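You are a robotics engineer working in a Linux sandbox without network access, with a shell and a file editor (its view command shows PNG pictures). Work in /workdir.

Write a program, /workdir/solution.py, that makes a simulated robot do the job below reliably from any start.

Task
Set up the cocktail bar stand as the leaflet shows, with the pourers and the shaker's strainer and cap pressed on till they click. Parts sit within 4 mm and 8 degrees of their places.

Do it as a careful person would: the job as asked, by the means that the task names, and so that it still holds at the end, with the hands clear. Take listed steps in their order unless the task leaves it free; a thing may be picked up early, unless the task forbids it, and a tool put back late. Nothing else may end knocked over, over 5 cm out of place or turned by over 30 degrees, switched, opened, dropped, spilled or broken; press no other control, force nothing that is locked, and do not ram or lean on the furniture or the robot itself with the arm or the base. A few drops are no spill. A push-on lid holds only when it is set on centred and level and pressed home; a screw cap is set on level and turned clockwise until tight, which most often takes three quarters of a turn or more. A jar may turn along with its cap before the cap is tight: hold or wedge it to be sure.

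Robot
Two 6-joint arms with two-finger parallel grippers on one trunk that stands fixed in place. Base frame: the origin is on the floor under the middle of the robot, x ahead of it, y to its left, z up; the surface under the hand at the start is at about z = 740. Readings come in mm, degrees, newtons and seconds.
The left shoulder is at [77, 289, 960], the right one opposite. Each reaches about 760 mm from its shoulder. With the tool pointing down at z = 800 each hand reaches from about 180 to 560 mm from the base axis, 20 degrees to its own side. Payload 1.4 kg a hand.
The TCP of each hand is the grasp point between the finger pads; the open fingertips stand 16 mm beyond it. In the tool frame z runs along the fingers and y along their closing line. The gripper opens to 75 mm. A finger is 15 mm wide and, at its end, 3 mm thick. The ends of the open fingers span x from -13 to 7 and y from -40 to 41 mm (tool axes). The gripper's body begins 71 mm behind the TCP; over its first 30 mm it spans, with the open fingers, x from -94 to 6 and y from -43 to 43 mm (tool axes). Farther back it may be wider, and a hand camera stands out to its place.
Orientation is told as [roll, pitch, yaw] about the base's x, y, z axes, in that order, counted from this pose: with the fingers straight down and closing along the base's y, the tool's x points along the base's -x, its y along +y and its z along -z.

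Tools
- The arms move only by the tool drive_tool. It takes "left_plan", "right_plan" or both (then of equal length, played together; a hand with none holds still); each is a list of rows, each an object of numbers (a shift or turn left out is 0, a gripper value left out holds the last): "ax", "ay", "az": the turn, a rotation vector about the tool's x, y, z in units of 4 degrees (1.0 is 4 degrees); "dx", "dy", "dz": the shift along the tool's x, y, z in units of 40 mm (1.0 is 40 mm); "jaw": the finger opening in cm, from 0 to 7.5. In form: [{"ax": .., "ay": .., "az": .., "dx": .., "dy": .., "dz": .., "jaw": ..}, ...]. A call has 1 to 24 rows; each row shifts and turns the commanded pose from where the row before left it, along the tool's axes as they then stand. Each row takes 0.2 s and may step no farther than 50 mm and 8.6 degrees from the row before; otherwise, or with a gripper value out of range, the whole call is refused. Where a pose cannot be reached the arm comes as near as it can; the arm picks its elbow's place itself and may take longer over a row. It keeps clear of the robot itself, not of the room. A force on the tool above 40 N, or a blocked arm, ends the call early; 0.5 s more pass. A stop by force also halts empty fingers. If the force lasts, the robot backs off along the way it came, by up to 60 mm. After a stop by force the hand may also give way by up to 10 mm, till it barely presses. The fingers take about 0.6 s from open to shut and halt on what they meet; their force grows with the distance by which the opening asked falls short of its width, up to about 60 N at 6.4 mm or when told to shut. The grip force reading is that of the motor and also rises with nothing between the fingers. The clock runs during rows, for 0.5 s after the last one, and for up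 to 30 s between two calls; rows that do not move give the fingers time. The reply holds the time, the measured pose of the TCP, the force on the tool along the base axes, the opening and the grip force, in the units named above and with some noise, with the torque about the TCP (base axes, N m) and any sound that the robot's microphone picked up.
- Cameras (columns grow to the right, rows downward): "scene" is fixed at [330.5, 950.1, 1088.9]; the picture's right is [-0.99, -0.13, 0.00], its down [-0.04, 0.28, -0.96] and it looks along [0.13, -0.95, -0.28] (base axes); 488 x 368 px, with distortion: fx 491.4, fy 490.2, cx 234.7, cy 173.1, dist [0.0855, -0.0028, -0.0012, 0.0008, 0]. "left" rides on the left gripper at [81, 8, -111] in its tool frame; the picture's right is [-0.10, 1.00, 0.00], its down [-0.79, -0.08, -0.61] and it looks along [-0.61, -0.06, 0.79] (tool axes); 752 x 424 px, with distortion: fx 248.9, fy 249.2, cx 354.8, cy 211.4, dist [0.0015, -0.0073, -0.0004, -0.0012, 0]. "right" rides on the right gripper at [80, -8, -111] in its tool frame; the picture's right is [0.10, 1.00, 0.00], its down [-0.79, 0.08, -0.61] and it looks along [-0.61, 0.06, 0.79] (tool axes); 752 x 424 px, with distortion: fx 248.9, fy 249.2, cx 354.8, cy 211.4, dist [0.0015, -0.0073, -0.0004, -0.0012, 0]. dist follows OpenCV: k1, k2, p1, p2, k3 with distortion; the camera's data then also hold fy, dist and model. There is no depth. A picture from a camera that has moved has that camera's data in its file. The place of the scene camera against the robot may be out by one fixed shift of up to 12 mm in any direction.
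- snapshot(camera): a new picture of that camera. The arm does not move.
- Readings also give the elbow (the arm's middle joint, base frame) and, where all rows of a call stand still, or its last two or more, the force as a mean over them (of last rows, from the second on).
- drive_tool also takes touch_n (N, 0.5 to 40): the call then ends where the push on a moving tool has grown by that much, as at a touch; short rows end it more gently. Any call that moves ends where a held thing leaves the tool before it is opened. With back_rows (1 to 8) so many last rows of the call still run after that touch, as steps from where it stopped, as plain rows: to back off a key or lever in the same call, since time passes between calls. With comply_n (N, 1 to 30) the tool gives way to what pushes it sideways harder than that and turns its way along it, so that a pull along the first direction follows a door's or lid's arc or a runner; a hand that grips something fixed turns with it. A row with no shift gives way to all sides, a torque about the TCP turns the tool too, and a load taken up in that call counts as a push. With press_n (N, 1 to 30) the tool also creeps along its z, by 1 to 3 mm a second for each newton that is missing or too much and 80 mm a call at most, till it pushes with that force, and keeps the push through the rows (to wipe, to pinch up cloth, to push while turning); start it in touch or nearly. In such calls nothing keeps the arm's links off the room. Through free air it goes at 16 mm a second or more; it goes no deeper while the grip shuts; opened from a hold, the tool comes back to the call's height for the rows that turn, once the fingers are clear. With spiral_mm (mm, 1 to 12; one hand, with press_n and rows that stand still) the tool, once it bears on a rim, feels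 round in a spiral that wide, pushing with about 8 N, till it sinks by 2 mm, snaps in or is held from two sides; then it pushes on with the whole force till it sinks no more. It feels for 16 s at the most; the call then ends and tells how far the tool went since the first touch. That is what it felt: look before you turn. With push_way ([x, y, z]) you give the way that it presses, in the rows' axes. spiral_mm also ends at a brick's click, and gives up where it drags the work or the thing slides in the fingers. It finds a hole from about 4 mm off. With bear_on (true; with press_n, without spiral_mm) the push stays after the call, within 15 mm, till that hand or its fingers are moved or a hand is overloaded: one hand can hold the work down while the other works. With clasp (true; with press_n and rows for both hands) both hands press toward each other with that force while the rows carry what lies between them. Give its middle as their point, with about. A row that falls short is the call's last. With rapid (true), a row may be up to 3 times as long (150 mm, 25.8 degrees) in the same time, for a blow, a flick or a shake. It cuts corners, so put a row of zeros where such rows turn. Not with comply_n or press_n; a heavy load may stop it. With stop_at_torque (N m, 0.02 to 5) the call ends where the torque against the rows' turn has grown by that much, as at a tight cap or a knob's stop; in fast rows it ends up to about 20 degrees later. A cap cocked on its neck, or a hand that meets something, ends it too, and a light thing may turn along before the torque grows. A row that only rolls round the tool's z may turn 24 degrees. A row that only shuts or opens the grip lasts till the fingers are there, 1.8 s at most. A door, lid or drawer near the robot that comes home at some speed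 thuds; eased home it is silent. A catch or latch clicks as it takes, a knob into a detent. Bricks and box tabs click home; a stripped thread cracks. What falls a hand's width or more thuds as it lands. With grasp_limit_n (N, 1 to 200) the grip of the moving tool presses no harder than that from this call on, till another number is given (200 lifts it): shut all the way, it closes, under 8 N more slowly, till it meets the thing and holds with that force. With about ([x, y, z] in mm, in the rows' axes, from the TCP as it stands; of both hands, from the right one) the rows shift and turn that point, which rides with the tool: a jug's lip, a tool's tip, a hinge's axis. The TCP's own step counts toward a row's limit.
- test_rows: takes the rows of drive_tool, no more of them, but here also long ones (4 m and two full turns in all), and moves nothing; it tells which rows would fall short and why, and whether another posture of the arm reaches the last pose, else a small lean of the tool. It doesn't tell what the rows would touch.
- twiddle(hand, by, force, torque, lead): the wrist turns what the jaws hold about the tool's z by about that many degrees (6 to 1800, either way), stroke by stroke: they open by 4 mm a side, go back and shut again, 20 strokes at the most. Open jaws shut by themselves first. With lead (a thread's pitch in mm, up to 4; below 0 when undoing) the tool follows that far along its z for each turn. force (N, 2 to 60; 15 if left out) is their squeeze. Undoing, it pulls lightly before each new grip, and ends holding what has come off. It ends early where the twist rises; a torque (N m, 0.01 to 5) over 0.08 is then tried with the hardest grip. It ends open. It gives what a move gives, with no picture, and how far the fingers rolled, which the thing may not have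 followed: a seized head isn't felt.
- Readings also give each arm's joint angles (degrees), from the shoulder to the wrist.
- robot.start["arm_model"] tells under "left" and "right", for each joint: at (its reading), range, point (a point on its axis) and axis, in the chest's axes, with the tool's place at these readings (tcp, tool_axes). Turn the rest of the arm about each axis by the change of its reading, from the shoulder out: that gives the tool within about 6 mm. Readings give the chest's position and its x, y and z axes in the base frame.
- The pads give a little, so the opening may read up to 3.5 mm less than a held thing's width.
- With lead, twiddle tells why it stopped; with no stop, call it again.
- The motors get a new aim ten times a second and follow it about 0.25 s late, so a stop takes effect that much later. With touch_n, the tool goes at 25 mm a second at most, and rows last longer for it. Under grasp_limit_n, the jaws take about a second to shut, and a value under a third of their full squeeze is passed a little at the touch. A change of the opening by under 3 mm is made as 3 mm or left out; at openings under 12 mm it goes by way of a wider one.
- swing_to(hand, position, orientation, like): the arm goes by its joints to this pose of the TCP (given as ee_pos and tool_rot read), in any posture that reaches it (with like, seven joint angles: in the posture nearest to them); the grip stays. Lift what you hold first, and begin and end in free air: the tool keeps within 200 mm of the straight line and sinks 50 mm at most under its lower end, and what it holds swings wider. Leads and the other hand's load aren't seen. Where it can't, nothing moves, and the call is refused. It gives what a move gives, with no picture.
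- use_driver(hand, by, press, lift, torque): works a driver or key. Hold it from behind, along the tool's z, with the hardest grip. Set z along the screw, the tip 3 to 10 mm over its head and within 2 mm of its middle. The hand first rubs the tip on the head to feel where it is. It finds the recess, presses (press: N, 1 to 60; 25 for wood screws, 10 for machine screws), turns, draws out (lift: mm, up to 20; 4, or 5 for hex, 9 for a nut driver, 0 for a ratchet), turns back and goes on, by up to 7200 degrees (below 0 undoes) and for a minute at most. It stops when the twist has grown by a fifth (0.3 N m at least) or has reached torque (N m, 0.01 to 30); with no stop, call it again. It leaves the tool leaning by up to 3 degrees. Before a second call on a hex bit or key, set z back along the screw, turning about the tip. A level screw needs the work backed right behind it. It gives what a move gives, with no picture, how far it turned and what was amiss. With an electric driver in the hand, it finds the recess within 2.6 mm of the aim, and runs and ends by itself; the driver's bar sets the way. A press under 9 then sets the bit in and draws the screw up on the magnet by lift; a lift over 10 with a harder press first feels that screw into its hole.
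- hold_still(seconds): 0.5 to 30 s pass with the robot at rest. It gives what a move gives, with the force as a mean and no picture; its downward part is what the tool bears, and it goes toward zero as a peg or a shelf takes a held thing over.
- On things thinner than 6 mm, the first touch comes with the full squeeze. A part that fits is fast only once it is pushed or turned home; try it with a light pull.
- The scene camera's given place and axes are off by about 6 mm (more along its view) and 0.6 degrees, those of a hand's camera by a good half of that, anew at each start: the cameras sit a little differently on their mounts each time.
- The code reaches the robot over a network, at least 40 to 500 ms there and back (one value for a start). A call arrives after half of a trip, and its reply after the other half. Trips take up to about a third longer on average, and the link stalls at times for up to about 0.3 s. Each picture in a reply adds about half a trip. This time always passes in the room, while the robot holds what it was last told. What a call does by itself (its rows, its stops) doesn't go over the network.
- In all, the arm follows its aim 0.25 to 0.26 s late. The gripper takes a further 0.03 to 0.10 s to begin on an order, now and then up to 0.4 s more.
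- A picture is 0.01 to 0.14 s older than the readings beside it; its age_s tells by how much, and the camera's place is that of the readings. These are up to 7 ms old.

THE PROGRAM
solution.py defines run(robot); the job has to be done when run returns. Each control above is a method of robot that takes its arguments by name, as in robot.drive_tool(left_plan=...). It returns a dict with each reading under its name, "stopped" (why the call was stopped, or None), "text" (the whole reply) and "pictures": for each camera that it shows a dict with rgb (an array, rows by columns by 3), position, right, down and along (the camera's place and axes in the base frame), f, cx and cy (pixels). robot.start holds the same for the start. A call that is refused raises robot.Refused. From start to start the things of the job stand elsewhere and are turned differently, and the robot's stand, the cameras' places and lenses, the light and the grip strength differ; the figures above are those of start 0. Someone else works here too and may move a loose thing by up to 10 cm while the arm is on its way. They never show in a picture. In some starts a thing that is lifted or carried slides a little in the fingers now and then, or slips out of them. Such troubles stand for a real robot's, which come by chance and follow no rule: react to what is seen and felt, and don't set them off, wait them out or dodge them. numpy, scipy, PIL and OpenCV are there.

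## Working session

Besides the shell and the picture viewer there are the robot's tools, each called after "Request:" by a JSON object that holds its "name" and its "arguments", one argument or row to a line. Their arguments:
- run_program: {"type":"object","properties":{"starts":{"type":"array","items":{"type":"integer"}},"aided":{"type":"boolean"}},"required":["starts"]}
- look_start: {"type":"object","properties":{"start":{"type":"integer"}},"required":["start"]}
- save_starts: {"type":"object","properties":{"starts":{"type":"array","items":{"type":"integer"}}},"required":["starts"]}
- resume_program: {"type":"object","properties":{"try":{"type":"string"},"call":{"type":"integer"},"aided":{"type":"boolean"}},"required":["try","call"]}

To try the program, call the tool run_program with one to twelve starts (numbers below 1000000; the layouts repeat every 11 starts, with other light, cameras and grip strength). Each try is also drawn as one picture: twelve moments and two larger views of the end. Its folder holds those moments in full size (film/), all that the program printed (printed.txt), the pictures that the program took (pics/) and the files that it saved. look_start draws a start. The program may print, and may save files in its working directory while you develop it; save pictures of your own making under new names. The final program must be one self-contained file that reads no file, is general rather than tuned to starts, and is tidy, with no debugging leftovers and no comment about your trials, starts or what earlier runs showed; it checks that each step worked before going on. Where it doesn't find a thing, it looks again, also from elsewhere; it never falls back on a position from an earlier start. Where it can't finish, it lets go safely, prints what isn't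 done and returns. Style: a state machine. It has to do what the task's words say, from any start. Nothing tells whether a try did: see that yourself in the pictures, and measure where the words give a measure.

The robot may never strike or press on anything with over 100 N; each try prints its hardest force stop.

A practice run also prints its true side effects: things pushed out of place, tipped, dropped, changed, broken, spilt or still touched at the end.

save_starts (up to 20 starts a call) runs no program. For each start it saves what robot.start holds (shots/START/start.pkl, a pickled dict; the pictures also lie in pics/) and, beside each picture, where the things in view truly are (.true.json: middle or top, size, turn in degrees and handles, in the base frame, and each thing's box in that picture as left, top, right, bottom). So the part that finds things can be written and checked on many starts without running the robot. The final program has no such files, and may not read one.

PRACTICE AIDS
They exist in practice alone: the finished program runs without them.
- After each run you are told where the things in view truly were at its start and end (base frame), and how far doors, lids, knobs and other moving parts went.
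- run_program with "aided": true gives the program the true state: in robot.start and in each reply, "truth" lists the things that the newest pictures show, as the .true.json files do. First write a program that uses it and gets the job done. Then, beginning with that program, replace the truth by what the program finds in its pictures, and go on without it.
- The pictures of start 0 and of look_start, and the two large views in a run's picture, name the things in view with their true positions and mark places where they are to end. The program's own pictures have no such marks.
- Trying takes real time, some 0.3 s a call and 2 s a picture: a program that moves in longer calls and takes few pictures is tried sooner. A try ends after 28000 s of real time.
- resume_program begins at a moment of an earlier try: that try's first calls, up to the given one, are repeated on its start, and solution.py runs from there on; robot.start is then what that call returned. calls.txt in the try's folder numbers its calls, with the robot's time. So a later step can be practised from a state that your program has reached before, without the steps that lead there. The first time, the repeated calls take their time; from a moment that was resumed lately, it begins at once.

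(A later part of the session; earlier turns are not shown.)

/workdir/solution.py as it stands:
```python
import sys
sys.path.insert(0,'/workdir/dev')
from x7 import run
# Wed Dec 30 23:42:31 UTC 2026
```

```bash
cd /workdir; cat dev/harness.py dev/x7.py dev/ov.py dev/build.py dev/pl.py dev/sw.py dev/tr.py; ls runs/024_start1; wc runs/024_start1/printed.txt
```

```text
import sys,os,pickle,time,traceback
sys.path.insert(0,'/workdir/dev')
from sol import *
import sol
np.set_printoptions(precision=1,suppress=True,linewidth=170)
class Proxy:
    def __init__(s,robot): s._r=robot;s.n=0;s.start=robot.start;s.Refused=robot.Refused;s.log=[];s.truth={};s.clock=0;s.note(robot.start)
    def note(s,r):
        s.clock=r.get('clock',s.clock);s.last_truth=r.get('truth') or getattr(s,'last_truth',None)
    def __getattr__(s,k):
        if k.startswith('_'): raise AttributeError(k)
        f=getattr(s._r,k)
        def call(**kw):
            s.n+=1;r=f(**kw);s.note(r)
            if k!='snapshot':
                ex={a:b for a,b in r.items() if b and not any(w in a for w in ('ee_pos','tool_rot','contact_force','wrist_torque','width','joint angles','elbow','chest','truth','text','pictures','clock','allow','gripper_force','mean'))}
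                if ex: print('   ! call',s.n,k,ex)
            return r
        return call
class Pk(pickle.Pickler):
    def persistent_id(s,o):
        if isinstance(o,Proxy): return 'robot'
        if isinstance(o,Kind): return 'K'+o.name
        if isinstance(o,Shape): return next(('S'+k.name for k in KINDS.values() if k.shape is o),None)
def dump(o,name):
    with open(name,'wb') as f: Pk(f).dump(o)
def undump(name,robot=None):
    u=pickle.Unpickler(open(name,'rb'));u.persistent_load=lambda i: robot if i=='robot' else KINDS[i[1:]] if i[0]=='K' else KINDS[i[1:]].shape
    return u.load()
def checkpoint(R,o,tag):
    dump((R.n,o),f'cp_{tag}.pkl');print(f'CHECKPOINT {tag} call {R.n} clock {R.clock}')
def restore(R,run,tag):
    R.n,o=undump(f'/workdir/runs/{run}/cp_{tag}.pkl',R);return o
def keep(view,tag,**extra):
    v=copy.copy(view);v.cache={};v.__dict__.update(extra);os.makedirs('views',exist_ok=True);keep.n+=1
    dump(v,f'views/{keep.n:03d}_{tag}.pkl')
keep.n=0
def tkind(n): return n.split()[0] if 'bottle' in n else n.split()[-1]
def truth_of(R,kind,near=None):
    L=[t for t in R.last_truth or [] if tkind(t['name'])==kind]
    if near is not None: L=sorted(L,key=lambda t:norm(np.array(t['centre'])-near))[:1]
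    return [(t['centre'],'tilt',t['tilt'],'yaw',t['yaw'],t['foot_top_z']) for t in L]

def ang(R): return np.degrees(turn_of(R))
def perr(arm,tcp,axes,point=np.zeros(3)):
    p,A=arm.pose;return (p+A@point-tcp-axes@point).round(1),ang(A@axes.T).round(1)
def truth(kind,body):
    L=[t for t in truth.R.last_truth or [] if tkind(t['name'])==kind.name]
    if not L: return ''
    t=min(L,key=lambda t:norm(np.array(t['centre'])-body.middle));return f"T{(np.array(t['centre'])-body.middle).round().astype(int).tolist()} z{t['foot_top_z']} tilt{t['tilt']} yaw{t['yaw']}"
def say(*a): print(*a)
for _k in ('ang','perr','truth','say','keep'): setattr(sol,_k,globals()[_k])
class Pk(Pk):
    def persistent_id(s,o):
        if isinstance(o,Step): return 'T'+o.name
        return super().persistent_id(o)
def undump(name,robot=None):
    u=pickle.Unpickler(open(name,'rb'));u.persistent_load=lambda i: robot if i=='robot' else KINDS[i[1:]] if i[0]=='K' else next(s for s in STEPS if s.name==i[1:]) if i[0]=='T' else KINDS[i[1:]].shape
    return u.load()
def proxy(robot): truth.R=Proxy(robot);return truth.R
def resume(R,run,n):
    R.n,(job,state)=undump(f'/workdir/runs/{run}/cps/{n}.pkl',R);return job,getattr(job,state)
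def mark(R,job,state):
    os.makedirs('cps',exist_ok=True);dump((R.n,(job,state.__name__)),f'cps/{R.n}.pkl');print(f'[{R.n} {R.clock:.0f}s] {state.__name__}')
from harness import *
def run(robot):
    R=proxy(robot);job=Job(R);state=job.survey
    while state:
        if state.__name__ not in('choose',): mark(R,job,state)
        try: state=state()
        except Trouble as e:
            print('TROUBLE',e);arm=job.arm;arm.relax();arm.set_jaw(min(arm.opening+16,75));arm.lift(60)
            job.steps=[s for s in job.steps if s is not job.step and not (s.base and s.base==job.step.name)]
            if job.step.name=='tin': job.steps=[s for s in job.steps if s.name!='cap']
            job.part.seat='lost';state=job.choose
from dv import *
from harness import undump
import glob
def overlay(v,size=330,raw=False):
    if hasattr(v,'held'):
        w=v.like(v.rgb);w.eye,w.axes=v.mount;p,_=v.held.edges(w.eye);p=p[~behind_hand(v.opening,w.eye,p)];allp=w.project(v.held.balls()[:,:3])
    else: w=v;p,_=v.body.edges(v.eye);p=p[v.shows(p)];allp=w.project(v.body.balls()[:,:3])
    c=(allp.min(0)+allp.max(0))/2;r=int(max((allp.max(0)-allp.min(0)).max()/2+14,32));k=size/(2*r)
    M=np.array([[k,0,-k*(c[0]-r)],[0,k,-k*(c[1]-r)]]);im=cv2.warpAffine(((v.rgb/255.)**.75*255).astype(np.uint8),M,(size,size),flags=cv2.INTER_CUBIC)
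    if not raw:
        for u in w.project(p)*k+M[:,2]: cv2.circle(im,tuple((u*8).round().astype(int).tolist()),7,(0,255,255),-1,8,3)
        if hasattr(v,'marks'):
            for u in v.project(v.marks)*k+M[:,2]: cv2.circle(im,tuple((u*8).round().astype(int).tolist()),7,(255,0,255),-1,8,3)
    return up(im)
def views(run,pat='*'): return [(f.split('/')[-1][:-4],undump(f)) for f in sorted(glob.glob(f'/workdir/runs/{run}/views/*{pat}*.pkl'))]
if __name__=='__main__':
    L=[x for pat in sys.argv[2].split(',') for x in views(sys.argv[1],pat)];n=int(sys.argv[3]) if len(sys.argv)>3 else 12;raw='r' in sys.argv[4:];ims=[]
    for name,v in L[:n]:
        for r in ([True,False] if raw else [False]):
            im=overlay(v,raw=r);cv2.putText(im,name,(3,14),0,.45,(255,255,0));ims.append(im)
    jpg(grid(ims,4))
import glob,os
_s=''.join(open(f).read() for f in sorted(glob.glob('/workdir/dev/src/[a-z]_*.py')))
if not os.path.exists('/workdir/dev/sol.py') or open('/workdir/dev/sol.py').read()!=_s:
    open(f'/tmp/sol{os.getpid()}.py','w').write(_s);os.system(f'cp /tmp/sol{os.getpid()}.py /workdir/dev/.sol{os.getpid()} && mv /workdir/dev/.sol{os.getpid()} /workdir/dev/sol.py')
from sw import *
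def lean(g): return 'end' if abs(g.held.axis[1])>.7 else int(np.degrees(np.arctan2(-g.held.axis[0],-g.held.axis[2])).round())
def loose_spot(p): return Spot(p.body,32 if p.kind.floor>TABLE else 15)
for i in map(int,sys.argv[1:]):
    W=simworld(i);line=[];t0=time.process_time()
    for step in STEPS:
        seat=seat_of(W,step);cands=[p for p in W.parts if p.kind is step.kind and not p.seat];shape=step.kind.shape
        best=None
        for part in cands:
            route=Route(W.arms,GRIPS[shape],[seat],W.obstacles(part),shape.labelled);r=route.first_pick(loose_spot(part))
            if best is None or r[0]<best[0][0]: best=r,route,part
        r,route,part=best
        if r[0]>14:
            for part2 in cands[:]:
                route2=Route(W.arms,GRIPS[shape]+(sum((fingertip_grips(a,part2.body,W.obstacles(part2)) for a in W.arms),[]) if shape is POURER else []),[seat]+spare_spots(W,step,part2),W.obstacles(part2),shape.labelled);r2=route2.first_pick(loose_spot(part2))
                if r2[0]<r[0]: r,route,part=r2,route2,part2
                if np.isfinite(r[0]): break
        total=r[0];txt=f'{step.name}:{r[0]:.0f}'
        for n in range(4):
            if not np.isfinite(r[0]): txt+=f'!!{part.body.foot.round()}';break
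            cost,arm,grip,spin=r;tcp,axes=grip.poses(part.body,spin);g=Grip(part.body.seen_from(tcp,axes),grip.width,grip.penalty,(grip.opening-grip.width)/2)
            c,spot,spin=route.next_put(arm,g);txt+=f' {arm.side[0]}{lean(grip)}'+(f'(sk{np.degrees(grip.held.axis[1]):.0f},tilt{axes[2,1]:.2f},gap%.0f,h%.1f)'%tuple(x[0] for x in clearance(W.obstacles(part),arm.side,arm.joints_for(tcp,axes)[None],tcp[None],axes[None],grip.balls)) if n==0 and cost>14 else '')
            part.body=g.held.carried(*g.poses(spot.body,spin))
            if spot is seat: break
            r=route.first_pick(Spot(part.body,spot.rise))
        part.body,part.seat=seat.body,step.name;line+=[txt]*int(total>6)
    print(i,f'({time.process_time()-t0:.0f}s)',' | '.join(line))
from dv import *
from harness import dump,undump,Proxy
class FR:
    def __init__(s,i): s.start=pickle.load(open(f'/workdir/shots/{i}/start.pkl','rb'))
def simworld(i):
    f=f'/tmp/sw{i}.pkl'
    if not os.path.exists(f):
        C,V,T=load(i);rack,leaf=find_rack(V,C.stand),find_leaflet(V,C.stand)
        caps=find_parts(V,[(KINDS['cap'],False)],((170,800),(-620,720)),[C.stand,rack,leaf])
        cap=next(b for s,k,b in caps if all(norm(b.foot[:2]-t['xy'])>25 for t in T if t['kind']!='cap'))
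        pickle.dump((C.state,rack,leaf,T,cap.foot),open(f,'wb'))
    state,rack,leaf,T,cap=pickle.load(open(f,'rb'))
    W=World(FR(i));W.calibration.state=state;W.stand.put(*state[:3]);W.rack,W.leaflet=rack,leaf;W.fixtures=[W.stand,rack,leaf]+[Body(Shape([(0,r),(30,r)]),W.stand.origin+[x,y,-30]) for x,y,r in ((91,-531,52),(101,518,60))]
    W.area=(170,800),tuple(W.stand.origin[1]+np.array([-620,620]))
    for t in T:
        k=KINDS[t['kind']]
        if k.name=='cap': continue
        if k.lies:
            b=k.lying(*t['xy'],np.radians(t['yaw']+POURER_YAW))
        else: b=k.standing(*t['xy']);b=Body(b.shape,b.foot,UP,heading(np.radians(t['yaw']-90.)))
        W.parts.append(Part(k,b))
    W.parts.append(Part(KINDS['cap'],KINDS['cap'].standing(*cap[:2])))
    return W
POURER_YAW=0
if __name__=='__main__':
    for i in range(11):
        W=simworld(i);print(i,len(W.parts),W.stand.origin,round(np.degrees(W.calibration.state[2])),'cap',W.parts[-1].body.foot,[k.name for k in KINDS.values() if W.missing(k)])
    W=undump('/workdir/runs/012_start4/cp_survey.pkl')[1]
    for p in W.parts:
        if p.kind.name=='pourer': print(p.body.middle,np.degrees(np.arctan2(*p.body.axis[1::-1])))
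import json,glob
for i in range(11):
    T={}
    for f in glob.glob(f'shots/{i}/pics/*.true.json'):
        for t in json.load(open(f))['things']:
            T[(t['name'],tuple(t['centre']))]=t
    print('---',i)
    for k in sorted(T): t=T[k]; print('  ',t['name'],t['centre'],t['size'],t['yaw'],t['tilt'],{a:b for a,b in t.items() if a not in('name','centre','size','yaw','tilt','box')})
calls.txt
cps
film
film.png
pics
printed.txt
solution.py
views
  585  4968 26871 runs/024_start1/printed.txt
```

```bash
cd /workdir; head -c 14000 runs/024_start1/printed.txt
```

```text
[0 0s] survey
[65 101s] plan
orange cost 2.2 left axis [-0.5 -0.  -0.9] at [591.  346.4 787.5]
[65 101s] take
  refit [-2.1 -1.4 -1.1] [ 0.  -0.2 -4.3] 0.46 T[7, 5, 1] z[740.0, 835.0] tilt0 yaw-60.0
  at grip [0.5 0.7 1. ] [ 0.1  0.  -0.1]
  closed 37.5 40.0
   held [-0.5 -0.4 -0.7] [ 0.1 -0.6  0. ] 0.51 T[8, 5, 2] z[741.0, 839.0] tilt3 yaw-60.0
[75 128s] carry
  put cost 1.1 orange [477.9 119.  756. ]
[76 134s] insert
   over [-0.1 -0.   0.2] [ 0.1 -0.7  0.1] 0.61 T[10, 1, 0] z[777.0, 874.0] tilt2 yaw-89.0
    stand [-2.6  2.1  0.2] 0.58
  start [-0.5 -0.6 -0.6] [-0.2  0.3 -0.7]
   try [-2.4  0.3  0.7] [-0.2 -0.9  0.3] 0.41 T[9, 3, 0] z[756.0, 852.0] tilt1 yaw-89.0
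    stand [-4.2  1.2  0.6] 0.53
  end [  2.8  -0.9 -13.7] clicks 0 [-0.5, -0.5, 0.1]
[82 141s] lower
   down [-1.8  0.2  1. ] [-0.2 -1.1  0.1] 0.38 T[7, 3, -1] z[756.0, 852.0] tilt2 yaw-89.0
    stand [-3.4  0.6  1.3] 0.51
  down [  4.7  -1.2 -14.2] [-3.6, 2.2, 4.8]
[84 142s] release
  left [-5.9  2.8 -1. ] [-0.2 -0.   0.9] 0.51 T[12, 1, 0] z[756.0, 851.0] tilt0 yaw-89.0
[88 148s] plan
green cost 4.0 left axis [-0.5 -0.  -0.9] at [367.  215.4 787.5]
[88 148s] take
  refit [ 0.5 -1.2 -0.5] [-0.1 -0.  -8. ] 0.34 T[6, 3, 0] z[740.0, 835.0] tilt0 yaw161.0
  at grip [ 0.2 -0.3  0.2] [-0.   0.1  0.2]
  closed 38.9 40.0
   held [ 1.  -0.  -1.3] [0.1 0.4 0.2] 0.36 T[9, 3, 1] z[756.0, 851.0] tilt1 yaw160.0
[98 161s] carry
  put cost 2.5 green [477.2  54.8 756. ]
[100 171s] insert
   over [ 0.6 -0.3 -0.7] [ 0.6 -0.3  0.3] 0.5 T[10, 3, 0] z[781.0, 877.0] tilt1 yaw-90.0
    stand [-2.4  0.3  0.5] 0.46
  start [ 0.   0.2 -0.7] [-0.9  0.6  0.1]
   try [-0.6  0.   0.3] [ 0.1 -0.8  0.1] 0.38 T[9, 3, 1] z[756.0, 851.0] tilt0 yaw-89.0
    stand [-3.2 -0.3  0.7] 0.45
  end [  0.5   0.5 -14.9] clicks 0 [-1.0, 1.4, -0.9]
[104 177s] lower
   down [-0.4 -0.   0.1] [ 0.1 -0.8  0. ] 0.38 T[10, 3, 1] z[756.0, 851.0] tilt1 yaw-90.0
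    stand [-3.6 -0.2  0.5] 0.44
  down [  0.9   0.8 -14.8] [3.2, -2.0, 6.5]
[106 178s] release
  left [-5.1 -1.1 -0.3] [ 0.1  0.  -1.5] 0.4 T[12, 4, 0] z[756.0, 851.0] tilt0 yaw-90.0
[110 183s] plan
red cost 5.8 left axis [ 0.2 -0.  -1. ] at [347.  318.4 787.5]
[110 183s] take
  refit [-1.9 -1.2  0.1] [ 0.1 -0.1 -0. ] 0.35 T[7, 3, -1] z[740.0, 835.0] tilt0 yaw128.0
  at grip [ 0.7  0.5 -0.2] [ 0.  -0.1 -0.2]
  closed 38.4 40.0
   held [-3.5 -0.5 -2.9] [ 0.1 -3.5  0.1] 0.29 T[9, 3, -1] z[757.0, 852.0] tilt0 yaw129.0
[118 196s] carry
  put cost 3.5 red [476.6  -9.4 756. ]
[121 211s] insert
   over [-0.3  0.4 -1.4] [-0.3 -1.  -0.3] 0.33 T[9, 4, -3] z[776.0, 874.0] tilt3 yaw-86.0
    stand [ 0.8 -0.1  1.3] 0.32
  start [-1.2  0.7 -3.7] [ 0.6  0.6 -0.9]
   try [-0.3 -0.7 -1.3] [ 0.4 -0.8  0.5] 0.3 T[9, 5, -4] z[755.0, 854.0] tilt4 yaw-86.0
    stand [-0.8 -0.1  1. ] 0.35
  end [-4.3 -2.4 -9.6] clicks 0 [-4.7, 4.4, 1.6]
[128 220s] lower
   down [-0.2 -0.   0.2] [ 0. -0.  0.] 0.3 T[9, 3, -4] z[755.0, 855.0] tilt5 yaw-85.0
    stand [-0.   1.6  1.2] 0.33
  down [-4.6 -2.6 -9.4] [1.8, -0.6, 5.9]
[130 222s] release
  left [ 0.9  0.7 -0. ] [-0.1  0.   0.2] 0.41 T[7, 4, 0] z[756.0, 851.0] tilt0 yaw-85.0
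[134 227s] plan
orange pourer cost 7.3 right axis [-1.  -0.  -0.2] at [324.2 -63.9 750. ]
[134 227s] take
  refit [-5.3  4.7 -0.1] [ 0.  -0.  13.6] 0.03 T[-28, 58, 0] z[736.0, 764.0] tilt90 yaw-156.0
  at grip [ 0.1 -0.2 -0.2] [-0.3 -0.3  0.2]
  closed 0.0 20.0
TROUBLE the fingers did not close on the part
[146 252s] plan
green pourer cost 8.4 right axis [ 1.  -0.  -0.3] at [ 562.8 -324.2  750. ]
[146 252s] take
  refit [ 3.6  1.9 -0.2] [-0.4 -0.1 -6. ] 0.28 T[12, 2, 0] z[740.0, 760.0] tilt90 yaw100.0
  at grip [ 0.4 -0.5 -1.8] [ 0.5 -0.1  0. ]
  closed 18.8 20.0
   held [0.5 0.  0.9] [-0.   0.4 -0.7] 0.37 T[12, 0, 1] z[750.0, 771.0] tilt90 yaw2.0
[157 266s] carry
  put cost 8.1 None [477.2  54.8 839. ]
[160 283s] insert
   over [-0.4  0.   0.5] [0.  0.2 0.6] 0.29 T[11, 4, -1] z[860.0, 906.0] tilt2 yaw151.0
    stand [-2.7  2.2  0.6] 0.31
    base [-0.6 -1.   0.1] 0.51
  start [ 0.3  2.  12.8] [ 0.6 -1.5  0.2]
   try [-0.9  0.3  0.7] [-0.   0.9 -0.2] 0.3 T[10, 1, 0] z[851.0, 896.0] tilt1 yaw151.0
    stand [-2.6  2.5 -1.4] 0.29
    base [-0.2  0.5 -0.1] 0.39
  end [-3.1  4.4 -0.9] clicks 0 [-0.7, -4.0, 2.9]
[174 295s] insert
   over [-0.2 -0.1  0.6] [0.  0.3 0. ] 0.37 T[10, 2, 1] z[853.0, 899.0] tilt1 yaw151.0
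    stand [-3.4  2.2 -1. ] 0.32
    base [-0.2 -0.4  0. ] 0.46
  start [ 0.1 -0.3 -1. ] [ 0.6 -0.6  0. ]
   try [ 0.1  0.3 -0.3] [-0.  -0.1 -0.1] 0.34 T[11, 2, 0] z[850.0, 897.0] tilt3 yaw151.0
    stand [-2.7  2.3 -1.3] 0.28
    base [-0.3  0.2 -0. ] 0.24
  end [-3.8  4.3 -0.7] clicks 0 [-1.1, -4.4, 2.6]
[187 306s] insert
   over [-0.1 -0.3  0.1] [ 0.  -0.1  0.5] 0.35 T[11, 2, 2] z[856.0, 902.0] tilt3 yaw151.0
    stand [-3.1  2.3 -1.2] 0.3
    base [-0.4 -0.2 -0. ] 0.45
  start [-0.2  0.4  7.8] [-0.2 -1.2  0.2]
   try [-0.1  0.1  0.2] [-0.   0.  -0.3] 0.32 T[10, 2, 1] z[850.0, 896.0] tilt3 yaw152.0
    stand [-3.1  2.9 -0.7] 0.3
    base [-0.2 -0.4  0. ] 0.76
  end [-1.1  1.1 -0.4] clicks 0 [-1.1, -3.1, 4.0]
[201 317s] insert
   over [-0.1 -0.2  0.1] [ 0.  -0.   0.4] 0.36 T[11, 2, 1] z[854.0, 900.0] tilt3 yaw152.0
    stand [-3.7  2.5 -1.2] 0.32
    base [-0.5 -0.4  0. ] 0.52
  start [ 0.7 -0.3 -4.6] [ 0.1 -0.5  0.3]
   try [0.1 0.  0.2] [-0.  -0.1 -0.1] 0.28 T[11, 1, 1] z[850.0, 896.0] tilt3 yaw151.0
    stand [-3.7  3.3 -0.9] 0.29
    base [0. 0. 0.] 0.0
  end [-4.6  4.6 -1.4] clicks 0 [-0.8, -7.1, 3.1]
[215 329s] insert
   over [-0.1  0.  -0.1] [-0.  -0.3 -0.1] 0.36 T[10, 2, 2] z[859.0, 905.0] tilt3 yaw151.0
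    stand [-3.3  2.3 -0.9] 0.32
    base [-0.4 -0.3  0. ] 0.42
  start [-2.  -3.4 -9.3] [-2.9 -1.4  0.8]
   try [ 0.1  0.2 -0.3] [-0.  -0.2 -0.2] 0.33 T[10, 2, 1] z[850.0, 896.0] tilt3 yaw151.0
    stand [-2.7  2.4 -1.1] 0.3
    base [ 0. -0.  0.] 0.58
  end [-1.4  2.1 -0.3] clicks 0 [-1.0, -2.3, 2.7]
[229 340s] insert
TROUBLE the part does not go in
[232 344s] plan
red pourer cost 9.8 right axis [ 1.  -0.  -0.3] at [ 387.2 -309.9  750. ]
[232 344s] take
  refit [ 2.3  0.4 -0.2] [ 0.3  0.1 -2.9] 0.25 T[11, 6, 0] z[740.0, 760.0] tilt90 yaw-77.0
  at grip [ 0.3  0.1 -0.6] [0.1 0.4 0.2]
  closed 18.4 20.0
   held [0.5 0.  2. ] [-0.   2.6 -0.1] 0.35 T[13, 5, 1] z[755.0, 778.0] tilt90 yaw12.0
[242 357s] carry
  put cost 4.5 None [476.6  -9.4 839. ]
[245 372s] insert
   over [ 0.9 -0.  -0.2] [0.  1.3 0. ] 0.41 T[7, 5, 0] z[862.0, 909.0] tilt3 yaw-76.0
    stand [ 0.2  0.1 -1.7] 0.28
    base [ 0.7 -0.8 -0. ] 0.42
  start [-2.2  0.2 -1.7] [-0.1  0.4  0.1]
   try [ 0.5  0.1 -0.7] [-0.   0.3 -0.1] 0.4 T[6, 6, -1] z[849.0, 895.0] tilt4 yaw-76.0
    stand [ 1.2 -0.5 -2. ] 0.25
    base [ 0.9 -0.4 -0.1] 0.1
  end [ 3.  -2.5 -0.9] clicks 0 [-4.4, 0.2, 2.8]
[259 384s] insert
   over [ 0.1 -0.2 -0.2] [ 0.  -0.   0.1] 0.36 T[7, 6, -2] z[850.0, 896.0] tilt4 yaw-76.0
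    stand [ 0.5 -0.1 -1.7] 0.27
    base [ 0.4 -0.2 -0. ] 0.21
  start [ 0.5 -0.2 -0.7] [ 1.2 -0.  -0.2]
   try [ 0.4 -0.  -0.4] [ 0.   0.3 -0. ] 0.3 T[7, 6, -2] z[841.0, 888.0] tilt5 yaw-76.0
    stand [ 0.9  0.6 -1.9] 0.26
    base [0. 0. 0.] 0.0
  end [-0.1 -2.4 -7.3] clicks 0 [-5.0, 1.6, 2.4]
[271 393s] lower
   down [0.3 0.  0.2] [-0.  1. -0.] 0.32 T[7, 5, -2] z[841.0, 887.0] tilt3 yaw-77.0
    stand [ 0.8  0.6 -1.9] 0.25
    base [ 1.5 -0.4 -0.1] 0.4
  down [ 0.9  0.3 -7.9] [-3.5, -1.5, 2.5]
[273 394s] release
  left [1.2 0.7 0.1] [1.8 0.7 0.1] 0.44 T[7, 3, 0] z[839.0, 884.0] tilt0 yaw-78.0
[277 399s] regrip
  regrip cost 3.6 right axis [-0.3 -0.  -0.9]
[277 399s] take
  refit [-1.  -1.1 -0.1] [ 1.3 -0.9 -0. ] 0.36 T[9, 5, 1] z[839.0, 884.0] tilt0 yaw-78.0
  at grip [1.  0.6 0.9] [-0.2 -0.3 -0.5]
  closed 18.3 20.0
[287 413s] press
  press 6 [0.6 0.6 0.6] [-1.3, -1.8, 4.0] 0
  press 12 [-0.8  0.3 -1.4] [-2.4, -1.3, 9.0] 0
  press 18 [-1.7  0.7 -3. ] [1.9, 1.6, 15.2] 0
   ! call 291 drive_tool {'heard': 'snap'}
  press 24 [-4.7 -0.1 -7.1] [0.0, 0.5, 21.7] 0
  press 30 [ -7.   -0.7 -14.3] [3.0, 3.0, 28.1] 0
[292 419s] release
  left [-1.9  0.7 -0.3] [-0.7  0.9  0.1] 0.38 T[11, 4, 0] z[838.0, 883.0] tilt0 yaw-78.0
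[296 424s] plan
tin cost 1.6 right axis [-0.2 -0.  -1. ] at [ 254.  -246.6  790. ]
[296 424s] take
  refit [ 1.3 -2.1 -0.5] [-0.1 -0.2  0.1] 0.22 T[12, 3, 1] z[740.0, 840.0] tilt0 yaw-172.0
  at grip [ 0.2  0.7 -0.9] [0.  0.6 0.4]
  closed 53.4 54.072
   held [1.3 0.1 0. ] [-0.2 -0.2  0.1] 0.29 T[13, 3, 1] z[760.0, 860.0] tilt0 yaw-172.0
[304 435s] carry
  put cost 0.7 tin [ 473.5 -123.6  756. ]
[305 440s] insert
   over [-4.9 -0.4 -0.2] [ 0.6 -4.7 -0.1] 0.37 T[12, 3, 0] z[781.0, 886.0] tilt3 yaw-133.0
    stand [ 0.1  1.6 -0.2] 0.32
  start [ 0.4 -0.4 -0.8] [-0.4 -0.1 -0.1]
   try [-7.2 -0.5  1.4] [ 0.3 -4.  -0. ] 0.28 T[10, 2, 2] z[758.0, 858.0] tilt1 yaw-133.0
    stand [-1.   1.9 -0.2] 0.32
  end [  3.8   1.  -13.3] clicks 0 [-3.9, -1.7, 1.6]
[311 447s] lower
   down [ 1.1 -0.4 -0.5] [ 0.2  0.5 -0. ] 0.28 T[8, 2, 2] z[758.0, 860.0] tilt2 yaw-133.0
    stand [ 0.3  2.4 -0.5] 0.32
  down [  2.9   0.5 -12.7] [-4.0, -2.3, 3.5]
[313 449s] release
  left [1.9 1.4 0.3] [0. 0. 0.] 0.36 T[8, 2, 2] z[758.0, 858.0] tilt0 yaw-134.0
[317 453s] plan
strainer cost 3.0 right axis [-0.2 -0.  -1. ] at [ 221.  -422.6  762.5]
[317 453s] take
  refit [ 0.4  0.6 -0.6] [ 0.1 -0.1  0.1] 0.13 T[12, 3, 0] z[740.0, 785.0] tilt0 yaw171.0
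  at grip [-0.1 -0.9  0.3] [0.4 0.4 0.1]
  closed 28.3 28.0
   held [ 1.4 -0.1  1.6] [ 0.2  0.  -0.1] 0.42 T[12, 2, 3] z[760.0, 807.0] tilt1 yaw171.0
[325 464s] carry
  put cost 1.1 None [ 473.5 -123.6  846. ]
[327 472s] insert
   over [-0.2  0.4  0.9] [-0.3  0.4  0.2] 0.33 T[9, 3, 4] z[872.0, 919.0] tilt1 yaw171.0
    stand [ 0.3  1.2 -0.1] 0.33
    base [-0.3  0.1  0.1] 0.27
  start [-1.6  1.  -0.2] [0.5 0.5 0.2]
   try [-0.3  0.   0.1] [-0.1 -0.5  0. ] 0.4 T[8, 2, 4] z[850.0, 896.0] tilt1 yaw170.0
    stand [ 0.7  1.2 -0.3] 0.33
    base [-0.2  1.1  0. ] 0.27
  end [-1.2 -0.5 -9.2] clicks 0 [5.3, 1.4, 3.7]
[334 481s] lower
   down [-0.2  0.1  0.2] [-0.  -0.2  0. ] 0.4 T[9, 2, 5] z[849.0, 896.0] tilt1 yaw170.0
    stand [ 0.2  1.3 -0.9] 0.32
    base [-0.2  0.9  0. ] 0.32
  down [-0.3 -0.1 -9.1] [-2.5, -1.5, 3.7]
[336 482s] press
  press 6 [-0.5  2.9  0.1] [-0.7, -0.7, 5.4] 0
  press 12 [ 0.3  2.3 -0.6] [1.0, 0.7, 9.1] 0
   ! call 339 drive_tool {'heard': 'snap'}
  press 18 [ 1.1  2.7 -2.8] [3.9, 1.1, 16.9] 0
  press 24 [ 0.1  1.4 -5. ] [0.9, -0.3, 20.7] 0
  press 30 [ -2.8   1.3 -10.7] [1.4, 0.1, 26.9] 0
[341 488s] release
  left [1.1 2.5 0.1] [ 0.   0.1 -0. ] 0.23 T[8, 2, 2] z[849.0, 894.0] tilt0 yaw170.0
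[345 492s] plan
cap cost 2.1 right axis [-0.3 -0.  -0.9] at [ 426.  -533.6  752. ]
[345 492s] take
  refit [ 0.6 -2.5  0.2] [ 0. -0.  0.] 0.27 
  at grip [-0.4 -0.8  1.1] [-0.1  0.2 -0. ]
  closed 33.1 35.4
   held [3.  0.1 0.5] [-0.  -2.2  0. ] 0.42 
[356 506s] carry
  put cost 1.5 None [ 473.5 -123.6  879. ]
[358 514s] insert
   over [ 0.4 -0.1 -0.3] [ 0.1 -0.6 -0.2] 0.42 
    stand [ 0.2  0.7 -1.1] 0.31
    base [0.1 0.5 0.1] 0.25
  start [-0.1  0.6 -0.5] [ 0.6  0.1 -0. ]
   try [-0.3 -0.1  0.2] [ 0.  -0.6 -0.1] 0.41 
    stand [ 0.5  0.7 -0.1] 0.3
    base [ 0.3  0.7 -0.1] 0.29
  end [-0.7 -0.7 -9.7] clicks 0 [4.7, 2.1, 3.1]
[365 522s] lower
   down [-0.1  0.   0.1] [-0.  0.  0.] 0.41 
    stand [-0.2  1.8 -0.9] 0.31
    base [ 0.3  0.8 -0.1] 0.24
  down [ -0.2  -0.4 -10.5] [-4.5, -1.3, 6.5]
[367 524s] press
  press 6 [1.1 1.8 1.1] [2.2, 0.2, 7.2] 0
  press 12 [0.7 2.7 0. ] [1.0, 1.0, 12.1] 0
   ! call 370 drive_tool {'heard': 'snap'}
  press 18 [-1.   2.1 -2.3] [0.4, 0.0, 16.3] 0
  press 24 [-3.   1.1 -5.9] [1.0, 0.8, 21.3] 0
  press 30 [ -4.7   1.5 -11.4] [1.6, 0.6, 26.5] 0
[372 530s] release
  left [-1.9  1.3 -0. ] [ 0. -0.  0.] 0.26 
[376 534s] plan
jigger cost 2.3 right axis [-0.5 -0.  -0.9] at [321.  132.4 765. ]
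[376 534s] take
  refit [-0.7  0.9 -0.2] [ 0.1 -0.  -0. ] 0.33 T[10, 2, 0] z[740.0, 790.0] tilt0 yaw160.0
  at grip [-0.6 -1.1  0.8] [ 0.  -0.1 -0.1]
  closed 40.4 42.0
   held [0.3 0.1 1.3] [-0.  -0.2  0.1] 0.39 T[8, 2, 3] z[755.0, 806.0] tilt0 yaw160.0
[387 548s] carry
  put cost 0.9 jigger [ 397.4 -128.8  760. ]
[389 555s] insert
   over [0.3 0.3 0.5] [-0.1 -1.1  0.2] 0.39 T[11, 4, 3] z[782.0, 833.0] tilt0 yaw117.0
    stand [-2.1 -1.1 -0.2] 0.31
  start [-0.4  0.6  0.1] [0.4 0.3 0.3]
   try [-0.5  0.3 -0.3] [-0.1 -1.3  0.2] 0.36 T[12, 2, 3] z[763.0, 814.0] tilt1 yaw118.0
    stand [-3.1  0.9 -0.3] 0.27
  end [-2.   1.3 -9.7] clicks 0 [-1.2, 0.0, 1.0]
[396 563s] lower
   down [-0.2 -0.2 -0.1] [ 0.1 -0.3 -0.2] 0.33 T[11, 2, 3] z[760.0, 811.0] tilt1 yaw118.0
    stand [-2.8  0.6  0.3] 0.29
  down [ -1.2   1.1 -12.1] [-3.3, -1.5, 5.2]
[398 564s] release
  left [-3.  -1.3 -1.1] [-0. -0.  0.] 0.31 T[13, 4, 1] z[760.0, 810.0] tilt0 yaw118.0
[402 568s] plan
jar cost 2.0 left axis [-0.3 -0.  -0.9] at [509.  251.4 774. ]
[402 568s] take
  refit [ 1.1 -0.3 -1.6] [-0.1 -0.1 -0. ] 0.42 T[6, 3, 2] z[740.0, 808.0] tilt0 yaw45.0
  at grip [-2.8  0.6  0.1] [-0.1  1.1 -0.2]
  closed 46.4 48.0
   held [ 1.6 -0.3 -0.8] [ 0.2  0.1 -0.3] 0.45 T[8, 4, 3] z[751.0, 820.0] tilt1 yaw45.0
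[414 587s] carry
  put cost 1.4 jar [402.4 -26.6 756. ]
[416 594s] insert
   over [ 0.  -0.1 -0.2] [ 0.   0.1 -0. ] 0.39 T[9, 1, 0] z[780.0, 849.0] tilt1 yaw45.0
    stand [-1.8  1.   1.7] 0.3
  start [-1.8  1.2 -1.1] [-0.5  0.4 -0.2]
   try [-0.9  0.1  0.8] [-0.1 -0.3  0.1] 0.3 T[9, 3, 1] z[758.0, 827.0] tilt1 yaw44.0
    stand [-3.3  0.5  1.9] 0.3
  end [ -1.2   0.  -12.6] clicks 0 [-2.4, 2.5, 0.1]
[423 603s] lower
   down [-0.6 -0.1  0.5] [ 0.1 -0.3 -0.2] 0.31 T[8, 2, 1] z[758.0, 826.0] tilt0 yaw44.0
    stand [-3.2  1.6  1.9] 0.27
  down [ -0.6   0.9 -12.8] [-3.9, 2.7, 5.4]
[425 604s] release
  left [-1.1  2.  -0. ] [-0.1  0.1  0.1] 0.38 T[9, 1, 2] z[758.0, 826.0] tilt0 yaw44.0
[429 609s] plan
stirrer cost 1.4 right axis [-0.3 -0.  -0.9] at [ 501.  -352.6  818.5]
[429 609s] take
  refit [-1.1  1.5 -0. ] [-1.   0.2 -0.1] 0.22 T[14, 4, 1] z[744.0, 893.0] tilt2 yaw-94.0
  at grip [ 0.7  0.4 -1. ] [0.5 0.1 0.2]
  
```

```bash
cd /workdir; tail -c +14001 runs/024_start1/printed.txt | head -c 8000; ls start0 start0/pics
```

```text
closed 15.6 17.0
   held [1.  0.7 0.8] [-0.2 -0.1  0.3] 0.23 T[14, 4, 1] z[779.0, 929.0] tilt1 yaw-94.0
[441 627s] carry
  put cost 0.6 stirrer [400.1 -81.  750. ]
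[443 634s] insert
   over [1.3 0.8 0.4] [-0.3  0.1  0.3] 0.35 T[14, 3, 3] z[783.0, 933.0] tilt2 yaw-54.0
    stand [-1.9  0.6 -0.1] 0.32
  start [-1.4 -1.1 -1. ] [-0.1  0.1 -0.7]
   try [-0.3 -1.9 -0.8] [ 0.4 -0.  -0.7] 0.34 T[11, 4, 1] z[772.0, 921.0] tilt3 yaw-53.0
    stand [-1.4  0.7  0.3] 0.31
  end [ 7.2  1.5 -0.3] clicks 0 [0.7, 0.5, 7.3]
[457 646s] insert
   over [-0.4  2.4  0.3] [-0.6 -0.   0.9] 0.33 T[10, 3, 2] z[780.0, 930.0] tilt3 yaw-53.0
    stand [-1.9 -0.8 -0.4] 0.31
  start [ 0.9  1.6 -0.5] [ 0.1 -0.4  0.8]
   try [0.8 0.  0.4] [ 0.  0. -0.] 0.35 T[9, 1, 3] z[771.0, 921.0] tilt5 yaw-52.0
    stand [-1.1  0.   0.3] 0.31
  end [ 5.4  3.7 -1.3] clicks 0 [0.7, 0.3, 4.5]
[471 658s] insert
   over [-0.2  0.1  0.3] [-0.1  0.   0.1] 0.29 T[8, 1, 3] z[781.0, 931.0] tilt5 yaw-52.0
    stand [-2.3 -0.8 -0.4] 0.32
  start [-1.  -1.  -1.5] [-0.3 -0.   0.8]
   try [ 0.1 -0.1  0.3] [-0.  0.  0.] 0.32 T[7, 1, 3] z[771.0, 921.0] tilt7 yaw-52.0
    stand [-1.3 -0.8  0.2] 0.31
  end [ 2.8  1.9 -2.2] clicks 0 [0.3, -0.4, 4.9]
[485 670s] insert
   over [-0.3  0.1  0.2] [-0. -0.  0.] 0.27 T[6, 2, 4] z[783.0, 933.0] tilt7 yaw-52.0
    stand [-1.5 -2.  -0.2] 0.31
  start [-0.4 -0.4 -0.4] [-0.2 -0.1  1.2]
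   try [ 0.3  0.  -0.1] [-0.   0.1  0. ] 0.34 T[6, 1, 4] z[771.0, 921.0] tilt7 yaw-52.0
    stand [-1.3 -0.8  0.3] 0.31
  end [ 2.1 -1.  -2.4] clicks 0 [-0.6, 0.2, 4.0]
[498 682s] insert
   over [ 0.1 -0.   0.2] [ 0.1  0.  -0.1] 0.3 T[7, 0, 4] z[782.0, 932.0] tilt7 yaw-52.0
    stand [-1.7 -1.  -0.3] 0.32
  start [ 0.2 -1.1 -0.1] [-0.2 -0.  -0.1]
   try [-0.1  0.   0.1] [-0.  0.  0.] 0.35 T[7, 0, 4] z[771.0, 921.0] tilt8 yaw-52.0
    stand [-1.7  0.5  0.2] 0.3
  end [ 2.3 -0.2 -2.9] clicks 0 [0.2, 0.0, 4.8]
[512 694s] insert
TROUBLE the part does not go in
[515 698s] plan
muddler cost 1.9 right axis [-0.3 -0.  -0.9] at [ 491.  -417.6  815. ]
[515 698s] take
  refit [ 0.2 -0.4  0.1] [ 0.1 -0.1  0. ] 0.32 T[15, 4, 0] z[744.0, 886.0] tilt0 yaw-94.0
  at grip [ 0.1 -0.  -1.6] [-0.5  0.3 -0.4]
  closed 21.4 20.6
   held [-1.   0.3 -0.7] [-0.1 -0.6  0.2] 0.28 T[15, 4, -1] z[780.0, 922.0] tilt0 yaw-95.0
[526 711s] carry
  put cost 1.2 muddler [478.1 -63.6 750. ]
[528 721s] insert
   over [-6.   0.6  1.4] [-0.4 -2.6  0.4] 0.16 T[9, 1, -1] z[778.0, 921.0] tilt1 yaw-15.0
    stand [-0.7  1.6 -0.1] 0.26
  start [-0.4 -0.2 -0.4] [-0.4 -0.1  0.7]
   try [-4.5  0.6  0.6] [-0.4 -1.6  0.4] 0.22 T[8, -1, -1] z[771.0, 915.0] tilt2 yaw-14.0
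    stand [ 0.2  2.3 -0. ] 0.26
  end [5.7 9.1 2.9] clicks 0 [-2.1, -1.1, 4.2]
[535 730s] insert
   over [ 0.6  0.  -0.5] [ 0.   0.1 -0. ] 0.25 T[9, 0, -1] z[779.0, 923.0] tilt2 yaw-14.0
    stand [-1.4  2.5  0.3] 0.25
  start [ 3.  -0.1  0.2] [-0.4 -0.8  0.2]
   try [-0.4 -0.  -0.1] [-0. -0.  0.] 0.23 T[8, -1, -1] z[771.0, 915.0] tilt4 yaw-14.0
    stand [ 0.2  2.8 -0.1] 0.24
  end [5.3 5.  3.4] clicks 0 [-3.9, -1.7, 5.1]
[544 740s] insert
   over [ 0.1 -0.  -0.3] [ 0.  -0.2 -0. ] 0.24 T[9, 0, -1] z[779.0, 923.0] tilt4 yaw-14.0
    stand [-0.4  2.5  0.9] 0.26
  start [3.4 2.5 0.4] [ 0.  -0.7  1.3]
   try [-2.9  0.3  0.5] [-0.1 -1.2  0.2] 0.29 T[8, -1, -2] z[771.0, 915.0] tilt3 yaw-13.0
    stand [-0.2  2.6 -0.5] 0.24
  end [5.8 8.9 3.6] clicks 0 [-3.7, -1.8, 4.9]
[553 751s] insert
   over [-1.   0.1  0.3] [-0.1 -0.2  0.1] 0.3 T[9, -2, -2] z[772.0, 916.0] tilt4 yaw-13.0
    stand [-1.3  2.3  0.3] 0.26
  start [1.1 2.3 1. ] [ 0.1 -0.2 -1.2]
   try [-2.2  0.   0.1] [-0.  -1.1  0. ] 0.26 T[8, -3, -1] z[771.0, 915.0] tilt5 yaw-13.0
    stand [ 0.2  2.  -0.6] 0.26
  end [4.1 9.  3.2] clicks 0 [-2.9, -1.9, 6.9]
[562 762s] insert
   over [-1.3 -0.3  0.5] [ 0.2 -0.7 -0.2] 0.23 T[8, -4, -2] z[777.0, 921.0] tilt4 yaw-13.0
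    stand [0.2 2.8 1.1] 0.28
  start [0.9 3.2 0.8] [ 0.1 -0.7  0.1]
   try [-3.2  0.2  0.3] [-0.1 -1.6  0.1] 0.26 T[7, -5, -1] z[771.0, 915.0] tilt6 yaw-13.0
    stand [ 0.3  2.6 -0.1] 0.24
  end [ 4.  10.7  3.4] clicks 0 [-4.0, -1.7, 4.3]
[571 772s] insert
TROUBLE the part does not go in
[574 776s] plan
pick 1 cost 2.0 right axis [-0.5 -0.  -0.9] at [ 509.  -243.6  789.2]
[574 776s] take
  refit [-1.9  0.  -0. ] [1.4 0.2 0.1] 0.4 T[14, 4, 0] z[744.0, 835.0] tilt2 yaw-95.0
  at grip [-0.9  0.3 -0.8] [-0.3  0.2  0. ]
  closed 13.0 14.0
   held [ 0.7  0.5 -0.1] [-0.2  0.   0.3] 0.38 T[15, 4, 0] z[779.0, 871.0] tilt2 yaw-95.0
[582 788s] carry
  put cost 0.7 pick 1 [402.2 133.6 750. ]
[584 796s] insert
   over [ 0.3 -0.5  0.1] [ 0.1 -0.  -0.3] 0.37 T[10, 5, 0] z[782.0, 873.0] tilt1 yaw-49.0
    stand [-2.1  0.9  0.2] 0.3
  start [ 1.2  1.  -1.2] [ 0.3 -0.1  0.4]
   try [ 0.2  0.3 -0.4] [-0.1  0.   0.2] 0.4 T[9, 2, -1] z[771.0, 863.0] tilt4 yaw-49.0
    stand [-2.9  0.7 -0.1] 0.27
  end [2.5 5.5 2.4] clicks 0 [1.1, 1.0, 5.8]
[598 807s] insert
   over [ 0.1  0.  -0.2] [-0.  0.  0.] 0.43 T[9, 3, 1] z[778.0, 869.0] tilt3 yaw-49.0
    stand [-3.1 -1.1 -1.1] 0.29
  start [ 0.3 -0.1 -0.9] [-0.   0.1 -0.2]
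   try [ 0.3  0.3 -0.5] [-0.1  0.   0.3] 0.37 T[9, 1, 0] z[771.0, 863.0] tilt8 yaw-49.0
    stand [-3.4  1.3 -0.7] 0.26
  end [2.  4.4 2.1] clicks 0 [-0.6, 0.9, 3.8]
[611 818s] insert
   over [ 0.4 -0.  -0.5] [-0.  0.  0.] 0.43 T[8, 1, 1] z[779.0, 872.0] tilt8 yaw-49.0
    stand [-3.2 -0.4 -1.6] 0.28
  start [ 0.   0.3 -1. ] [ 0.2 -0.1  0. ]
   try [ 0.3  0.3 -0.5] [-0.1  0.   0.3] 0.41 T[8, 1, 0] z[771.0, 863.0] tilt10 yaw-50.0
    stand [-2.3  0.9 -0.3] 0.28
  end [1.3 1.2 1.9] clicks 0 [-0.2, 0.0, 3.8]
[622 828s] insert
   over [ 0.2 -0.2 -0.3] [ 0.1  0.  -0.2] 0.44 T[8, 1, 0] z[779.0, 871.0] tilt10 yaw-50.0
    stand [-2.6 -0.  -1. ] 0.27
  start [ 0.4  0.1 -0.7] [ 0.1 -0.2  0.3]
   try [ 0.2  0.5 -0.3] [-0.2  0.   0.4] 0.38 T[8, -1, -1] z[770.0, 863.0] tilt13 yaw-50.0
    stand [-3.1  0.7 -0.3] 0.24
  end [3.6 4.2 1.3] clicks 0 [0.1, 0.2, 3.8]
[632 836s] insert
   over [ 0.2 -0.1 -0.2] [ 0.   0.  -0.1] 0.42 T[7, 1, 1] z[774.0, 867.0] tilt13 yaw-50.0
    stand [-3.1 -0.5 -1.3] 0.24
  start [2.2 0.6 1.2] [ 0.5 -0.2 -0.5]
   try [ 0.3  0.1 -0.5] [-0.   0.   0.1] 0.39 T[8, -1, -1] z[770.0, 863.0] tilt14 yaw-50.0
    stand [-2.9  0.7 -0.4] 0.26
  end [2.  0.3 1.4] clicks 0 [-0.6, -0.9, 3.6]
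[646 848s] insert
TROUBLE the part does not go in
[649 852s] plan
pick 2 cost 1.8 right axis [-0.3 -0.  -0.9] at [ 441.  -392.6  789.2]
[649 852s] take
  refit [-2.4  1.5  0. ] [0.8 0.  0. ] 0.29 T[16, 4, 0] z[744.0, 835.0] tilt2 yaw-94.0
  at grip [ 1.1  0.1 -0.3] [ 0.1 -0.4 -0.2]
  closed 13.0 14.0
   held [ 0.2  1.5 -0.5] [-0.6  0.   1. ] 0.25 T[17, 3, 0] z[780.0, 872.0] tilt2 yaw-94.0
[660 867s] carry
  put cost 0.8 pick 2 [401.9  99.4 750. ]
[662 877s] insert
   over [-0.3  0.5  0.3] [-0.2 -0.   0.3] 0.33 T[10, 4, 0] z[778.0, 869.0] tilt0 yaw-24.0
    stand [-2.6  0.1 -1.7] 0.29
  start [0.5 0.1 0.9] [ 0.3 -0.1 -0.8]
   try [ 0.1 -0.2 -0.1] [ 0.  0. -0.] 0.35 T[11, 3, -1] z[772.0, 863.0] tilt1 yaw-24.0
    stand [-2.5  2.1 -0.4] 0.28
  end [0.5 2.5 2.7] clicks 0 [1.0, 1.5, 6.2]
[676 888s] insert
   over [-0.2  0.3  0.1] [-0.1 -0.   0.2] 0.33 T[10, 4, 1] z[776.0, 867.0] tilt1 yaw-24.0
    stand [-2.   0.3 -0.5] 0.29
  start [ 1.2  1.5 -0.6] [ 0.2 -0.2  0.4]
   try [ 0.1  0.2 -0.3] [-0.1  0.   0.2] 0.38 T[9, 3, -1] z[772.0, 863.0] tilt1 yaw-25.0
    stand [-1.2  0.7 -0.4] 0.29
  end [3.5 3.2 2.7] clicks 0 [-0.6, -0.6, 6.7]
[690 900s] insert
   over [ 0.1  0.  -0.2] [-0. -0.  0.] 0.41 T[10, 4, 1] z[775.0, 866.0] tilt2 yaw-25.0
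    stand [-1.2  0.3 -0.4] 0.28
  start [ 0.2 -0.3  0.8] [ 0.2 -0.2 -0.6]
   try [ 0.2 -0.  -0.3] [-0.1  0.   0.1] 0.42 T[10, 2, -1] z[772.0, 863.0] tilt3 yaw-25.0
    stand [-2.3  1.4 -0.3] 0.28
  end [ 0.8 -0.2  3. ] clicks 0 [-0.1, 0.1, 5.2]
[698 907s] insert
   over [ 0.4  0.1 -0.5] [-0.1  0.   0.1] 0.34 T[9, 3, -1] z[773.0, 865.0] tilt4 yaw-25.0
    stand [-1.4  0.5 -0.8] 0.27
  start [ 0.3 -0.4  0.3] [ 0.4  0.  -0.3]
   try [ 0.4 -0.1 -1. ] [ 0.  0. -0.] 0.44 T[start0:
pics

start0/pics:
000_left.json
000_left.png
000_right.json
000_right.png
000_scene.json
000_scene.png
```

```bash
cd /workdir; grep -l spiral dev/*.py runs/*/solution.py; grep -n "press_n\|touch_n\|comply" dev/*.py | cut -c1-200 | head; sed -n '158,176p' runs/024_start1/calls.txt | cut -c1-260; cat dev/dv.py | head -80; ls v | head -50
```

```text
dev/e5.py
runs/009_start4/solution.py
dev/e5.py:9:        press(A, press_n=10, spiral_mm=5); print(A.r['text'].split('\n')[-4:]); p, Rt = true(A); print('  tip-hole', p + Rt @ tip - hole(name))
158 272.6 s drive_tool
159 277.9 s drive_tool
160 282.9 s drive_tool
161 283.0 s snapshot
162 284.2 s drive_tool
163 285.0 s drive_tool
164 285.8 s drive_tool
165 286.6 s drive_tool
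166 287.4 s drive_tool
167 288.1 s drive_tool
168 288.9 s drive_tool
169 289.7 s drive_tool
170 290.7 s drive_tool
171 292.5 s drive_tool
172 292.5 s snapshot
173 293.5 s drive_tool
174 294.7 s drive_tool
175 294.7 s snapshot
176 295.9 s drive_tool
import sys,os,pickle,time; sys.path.insert(0,'/workdir/dev'); exec(open('/workdir/dev/build.py').read())
from sol import *
import sol
from du import grid,jpg,srun,snaps,mount
np.set_printoptions(precision=2,suppress=True,linewidth=170)
def draw(v,pts,col=(0,255,255),k=3,box=None,im=None):
    u=v.project(pts)
    if box is None: box=np.r_[u.min(0)-12,u.max(0)+12].astype(int).clip(0,[751,423,752,424])
    if im is None: im=cv2.resize(v.rgb[box[1]:box[3],box[0]:box[2]],None,fx=k,fy=k,interpolation=cv2.INTER_CUBIC)
    for p in (u-box[:2]+.5)*k-.5: cv2.circle(im,tuple((p*8).round().astype(int).tolist()),6,col,-1,8,3)
    return im
def up(im): return np.ascontiguousarray(im[::-1,::-1])
def oldviews(run):
    V=[]
    for s in snaps(run):
        if s['cam']=='scene': continue
        Rm,tm=mount(s['side']);R=s['Rc']@Rm.T
        v=View(s['pic'],s['side'],inverse(s['side'],s['pc']-R@tm,R),s['w']);v.eye,v.axes=s['pc'],s['Rc'];v.cq=s['cq'];v.truth=s['r'].get('truth');v.tag=s['tag']
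        v.mask_hand(tm,Rm);v.learn_wood();V.append(v)
    return V
def calibrated(run,i,verbose=False,n=99):
    start=pickle.load(open(f'/workdir/shots/{i}/start.pkl','rb'));stand=Board(STAND_SIZE,STAND_HOLES,STAND_RINGS);C=Calibration(start,stand)
    V=[]
    for s in snaps(run)[:n]:
        if s['cam']=='scene': continue
        tm,Rm=C.told_mount[s['side']];R=s['Rc']@Rm.T
        V.append(mkview(C,s))
    for side in SIGN: assert C.fit_mount([v for v in V if v.side==side][:10])
    for v in V: v.mask_hand(*C.mount[v.side])
    C.guess_stand(V)
    if verbose: print('guess',C.prior[:3])
    def seen(v): C.pose_view(v);p=stand.edges(v.eye)[0];return (v.shows(p)/norm(p-v.eye)).sum()
    todo=sorted(V,key=seen,reverse=True)
    for _ in range(2):
        rest=[]
        for v in todo:
            v.dbg=None
            if C.sight_stand(v): C.update(3 if len(C.sightings[v.side])<3 else 1);v.ok=True
            else: rest.append(v);v.ok=False
            v.cache={}
        todo=rest
    for v in todo: C.pose_view(v);v.dbg=v.dbg or (0,0,0)
    return C,V

def mkview(C,s):
    tm,Rm=C.told_mount[s['side']];R=s['Rc']@Rm.T;q=inverse(s['side'],s['pc']-R@tm,R)
    v=View(s['pic'],s['side'],C.flexed(s['side'],q,0 if s['cq'] is None else s['cq']-q),s['w']);v.truth=s['r'].get('truth');v.tag=s['tag'];C.pose_view(v);v.mask_hand(*C.mount[v.side])
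    try: v.learn_wood()
    except Exception: v.wood=np.array([150.,110,75])
    return v
def rect(v,foot,axis,R,H,k=5,h0=-5):
    side=unit(np.cross(axis,v.eye-foot));h,r=np.mgrid[H:h0:-1/k,-R:R:1/k]
    im=cv2.remap(v.rgb,v.project(foot+h[...,None]*axis+r[...,None]*side).astype(np.float32),None,cv2.INTER_CUBIC)
    for a in range(0,int(H),10):
        y=int((H-a)*k);im[y,:8]=255;im[y,-8:]=255;cv2.putText(im,str(a),(9,y+4),0,.35,(255,255,0))
    for a in range(-int(R//5)*5,int(R),5): im[-6-6*(a%10==0):,int((R+a)*k)]=255
    return im
def truths(V,i):
    T={}
    L=[t for v in V for t in (v.truth or [])]
    import glob,json
    for t in L: T[(t['name'],round(t['centre'][0]/15),round(t['centre'][1]/15))]=t
    out=[]
    for t in T.values():
        if not any(o['name']==t['name'] and np.hypot(*(np.array(o['centre'])-t['centre'])[:2])<8 for o in out): out.append(t)
    return out
def kind(n): return n.split()[0] if 'bottle' in n else n.split()[-1]
def load(i):
    C,V=pickle.load(open(f'/tmp/cal{i}.pkl','rb'));T=truths(V,i);w=pickle.load(open(f'/tmp/w{i}.pkl','rb'))
    for t in T: c=np.array(t['centre'][:2]);t['xy']=c+np.r_[1,(c-[480,0])/300]@w;t['kind']=kind(t['name'])
    return C,V,T
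a.jpg
a.png
b.jpg
b.png
lefts.png
rights.png
scenes.png
```

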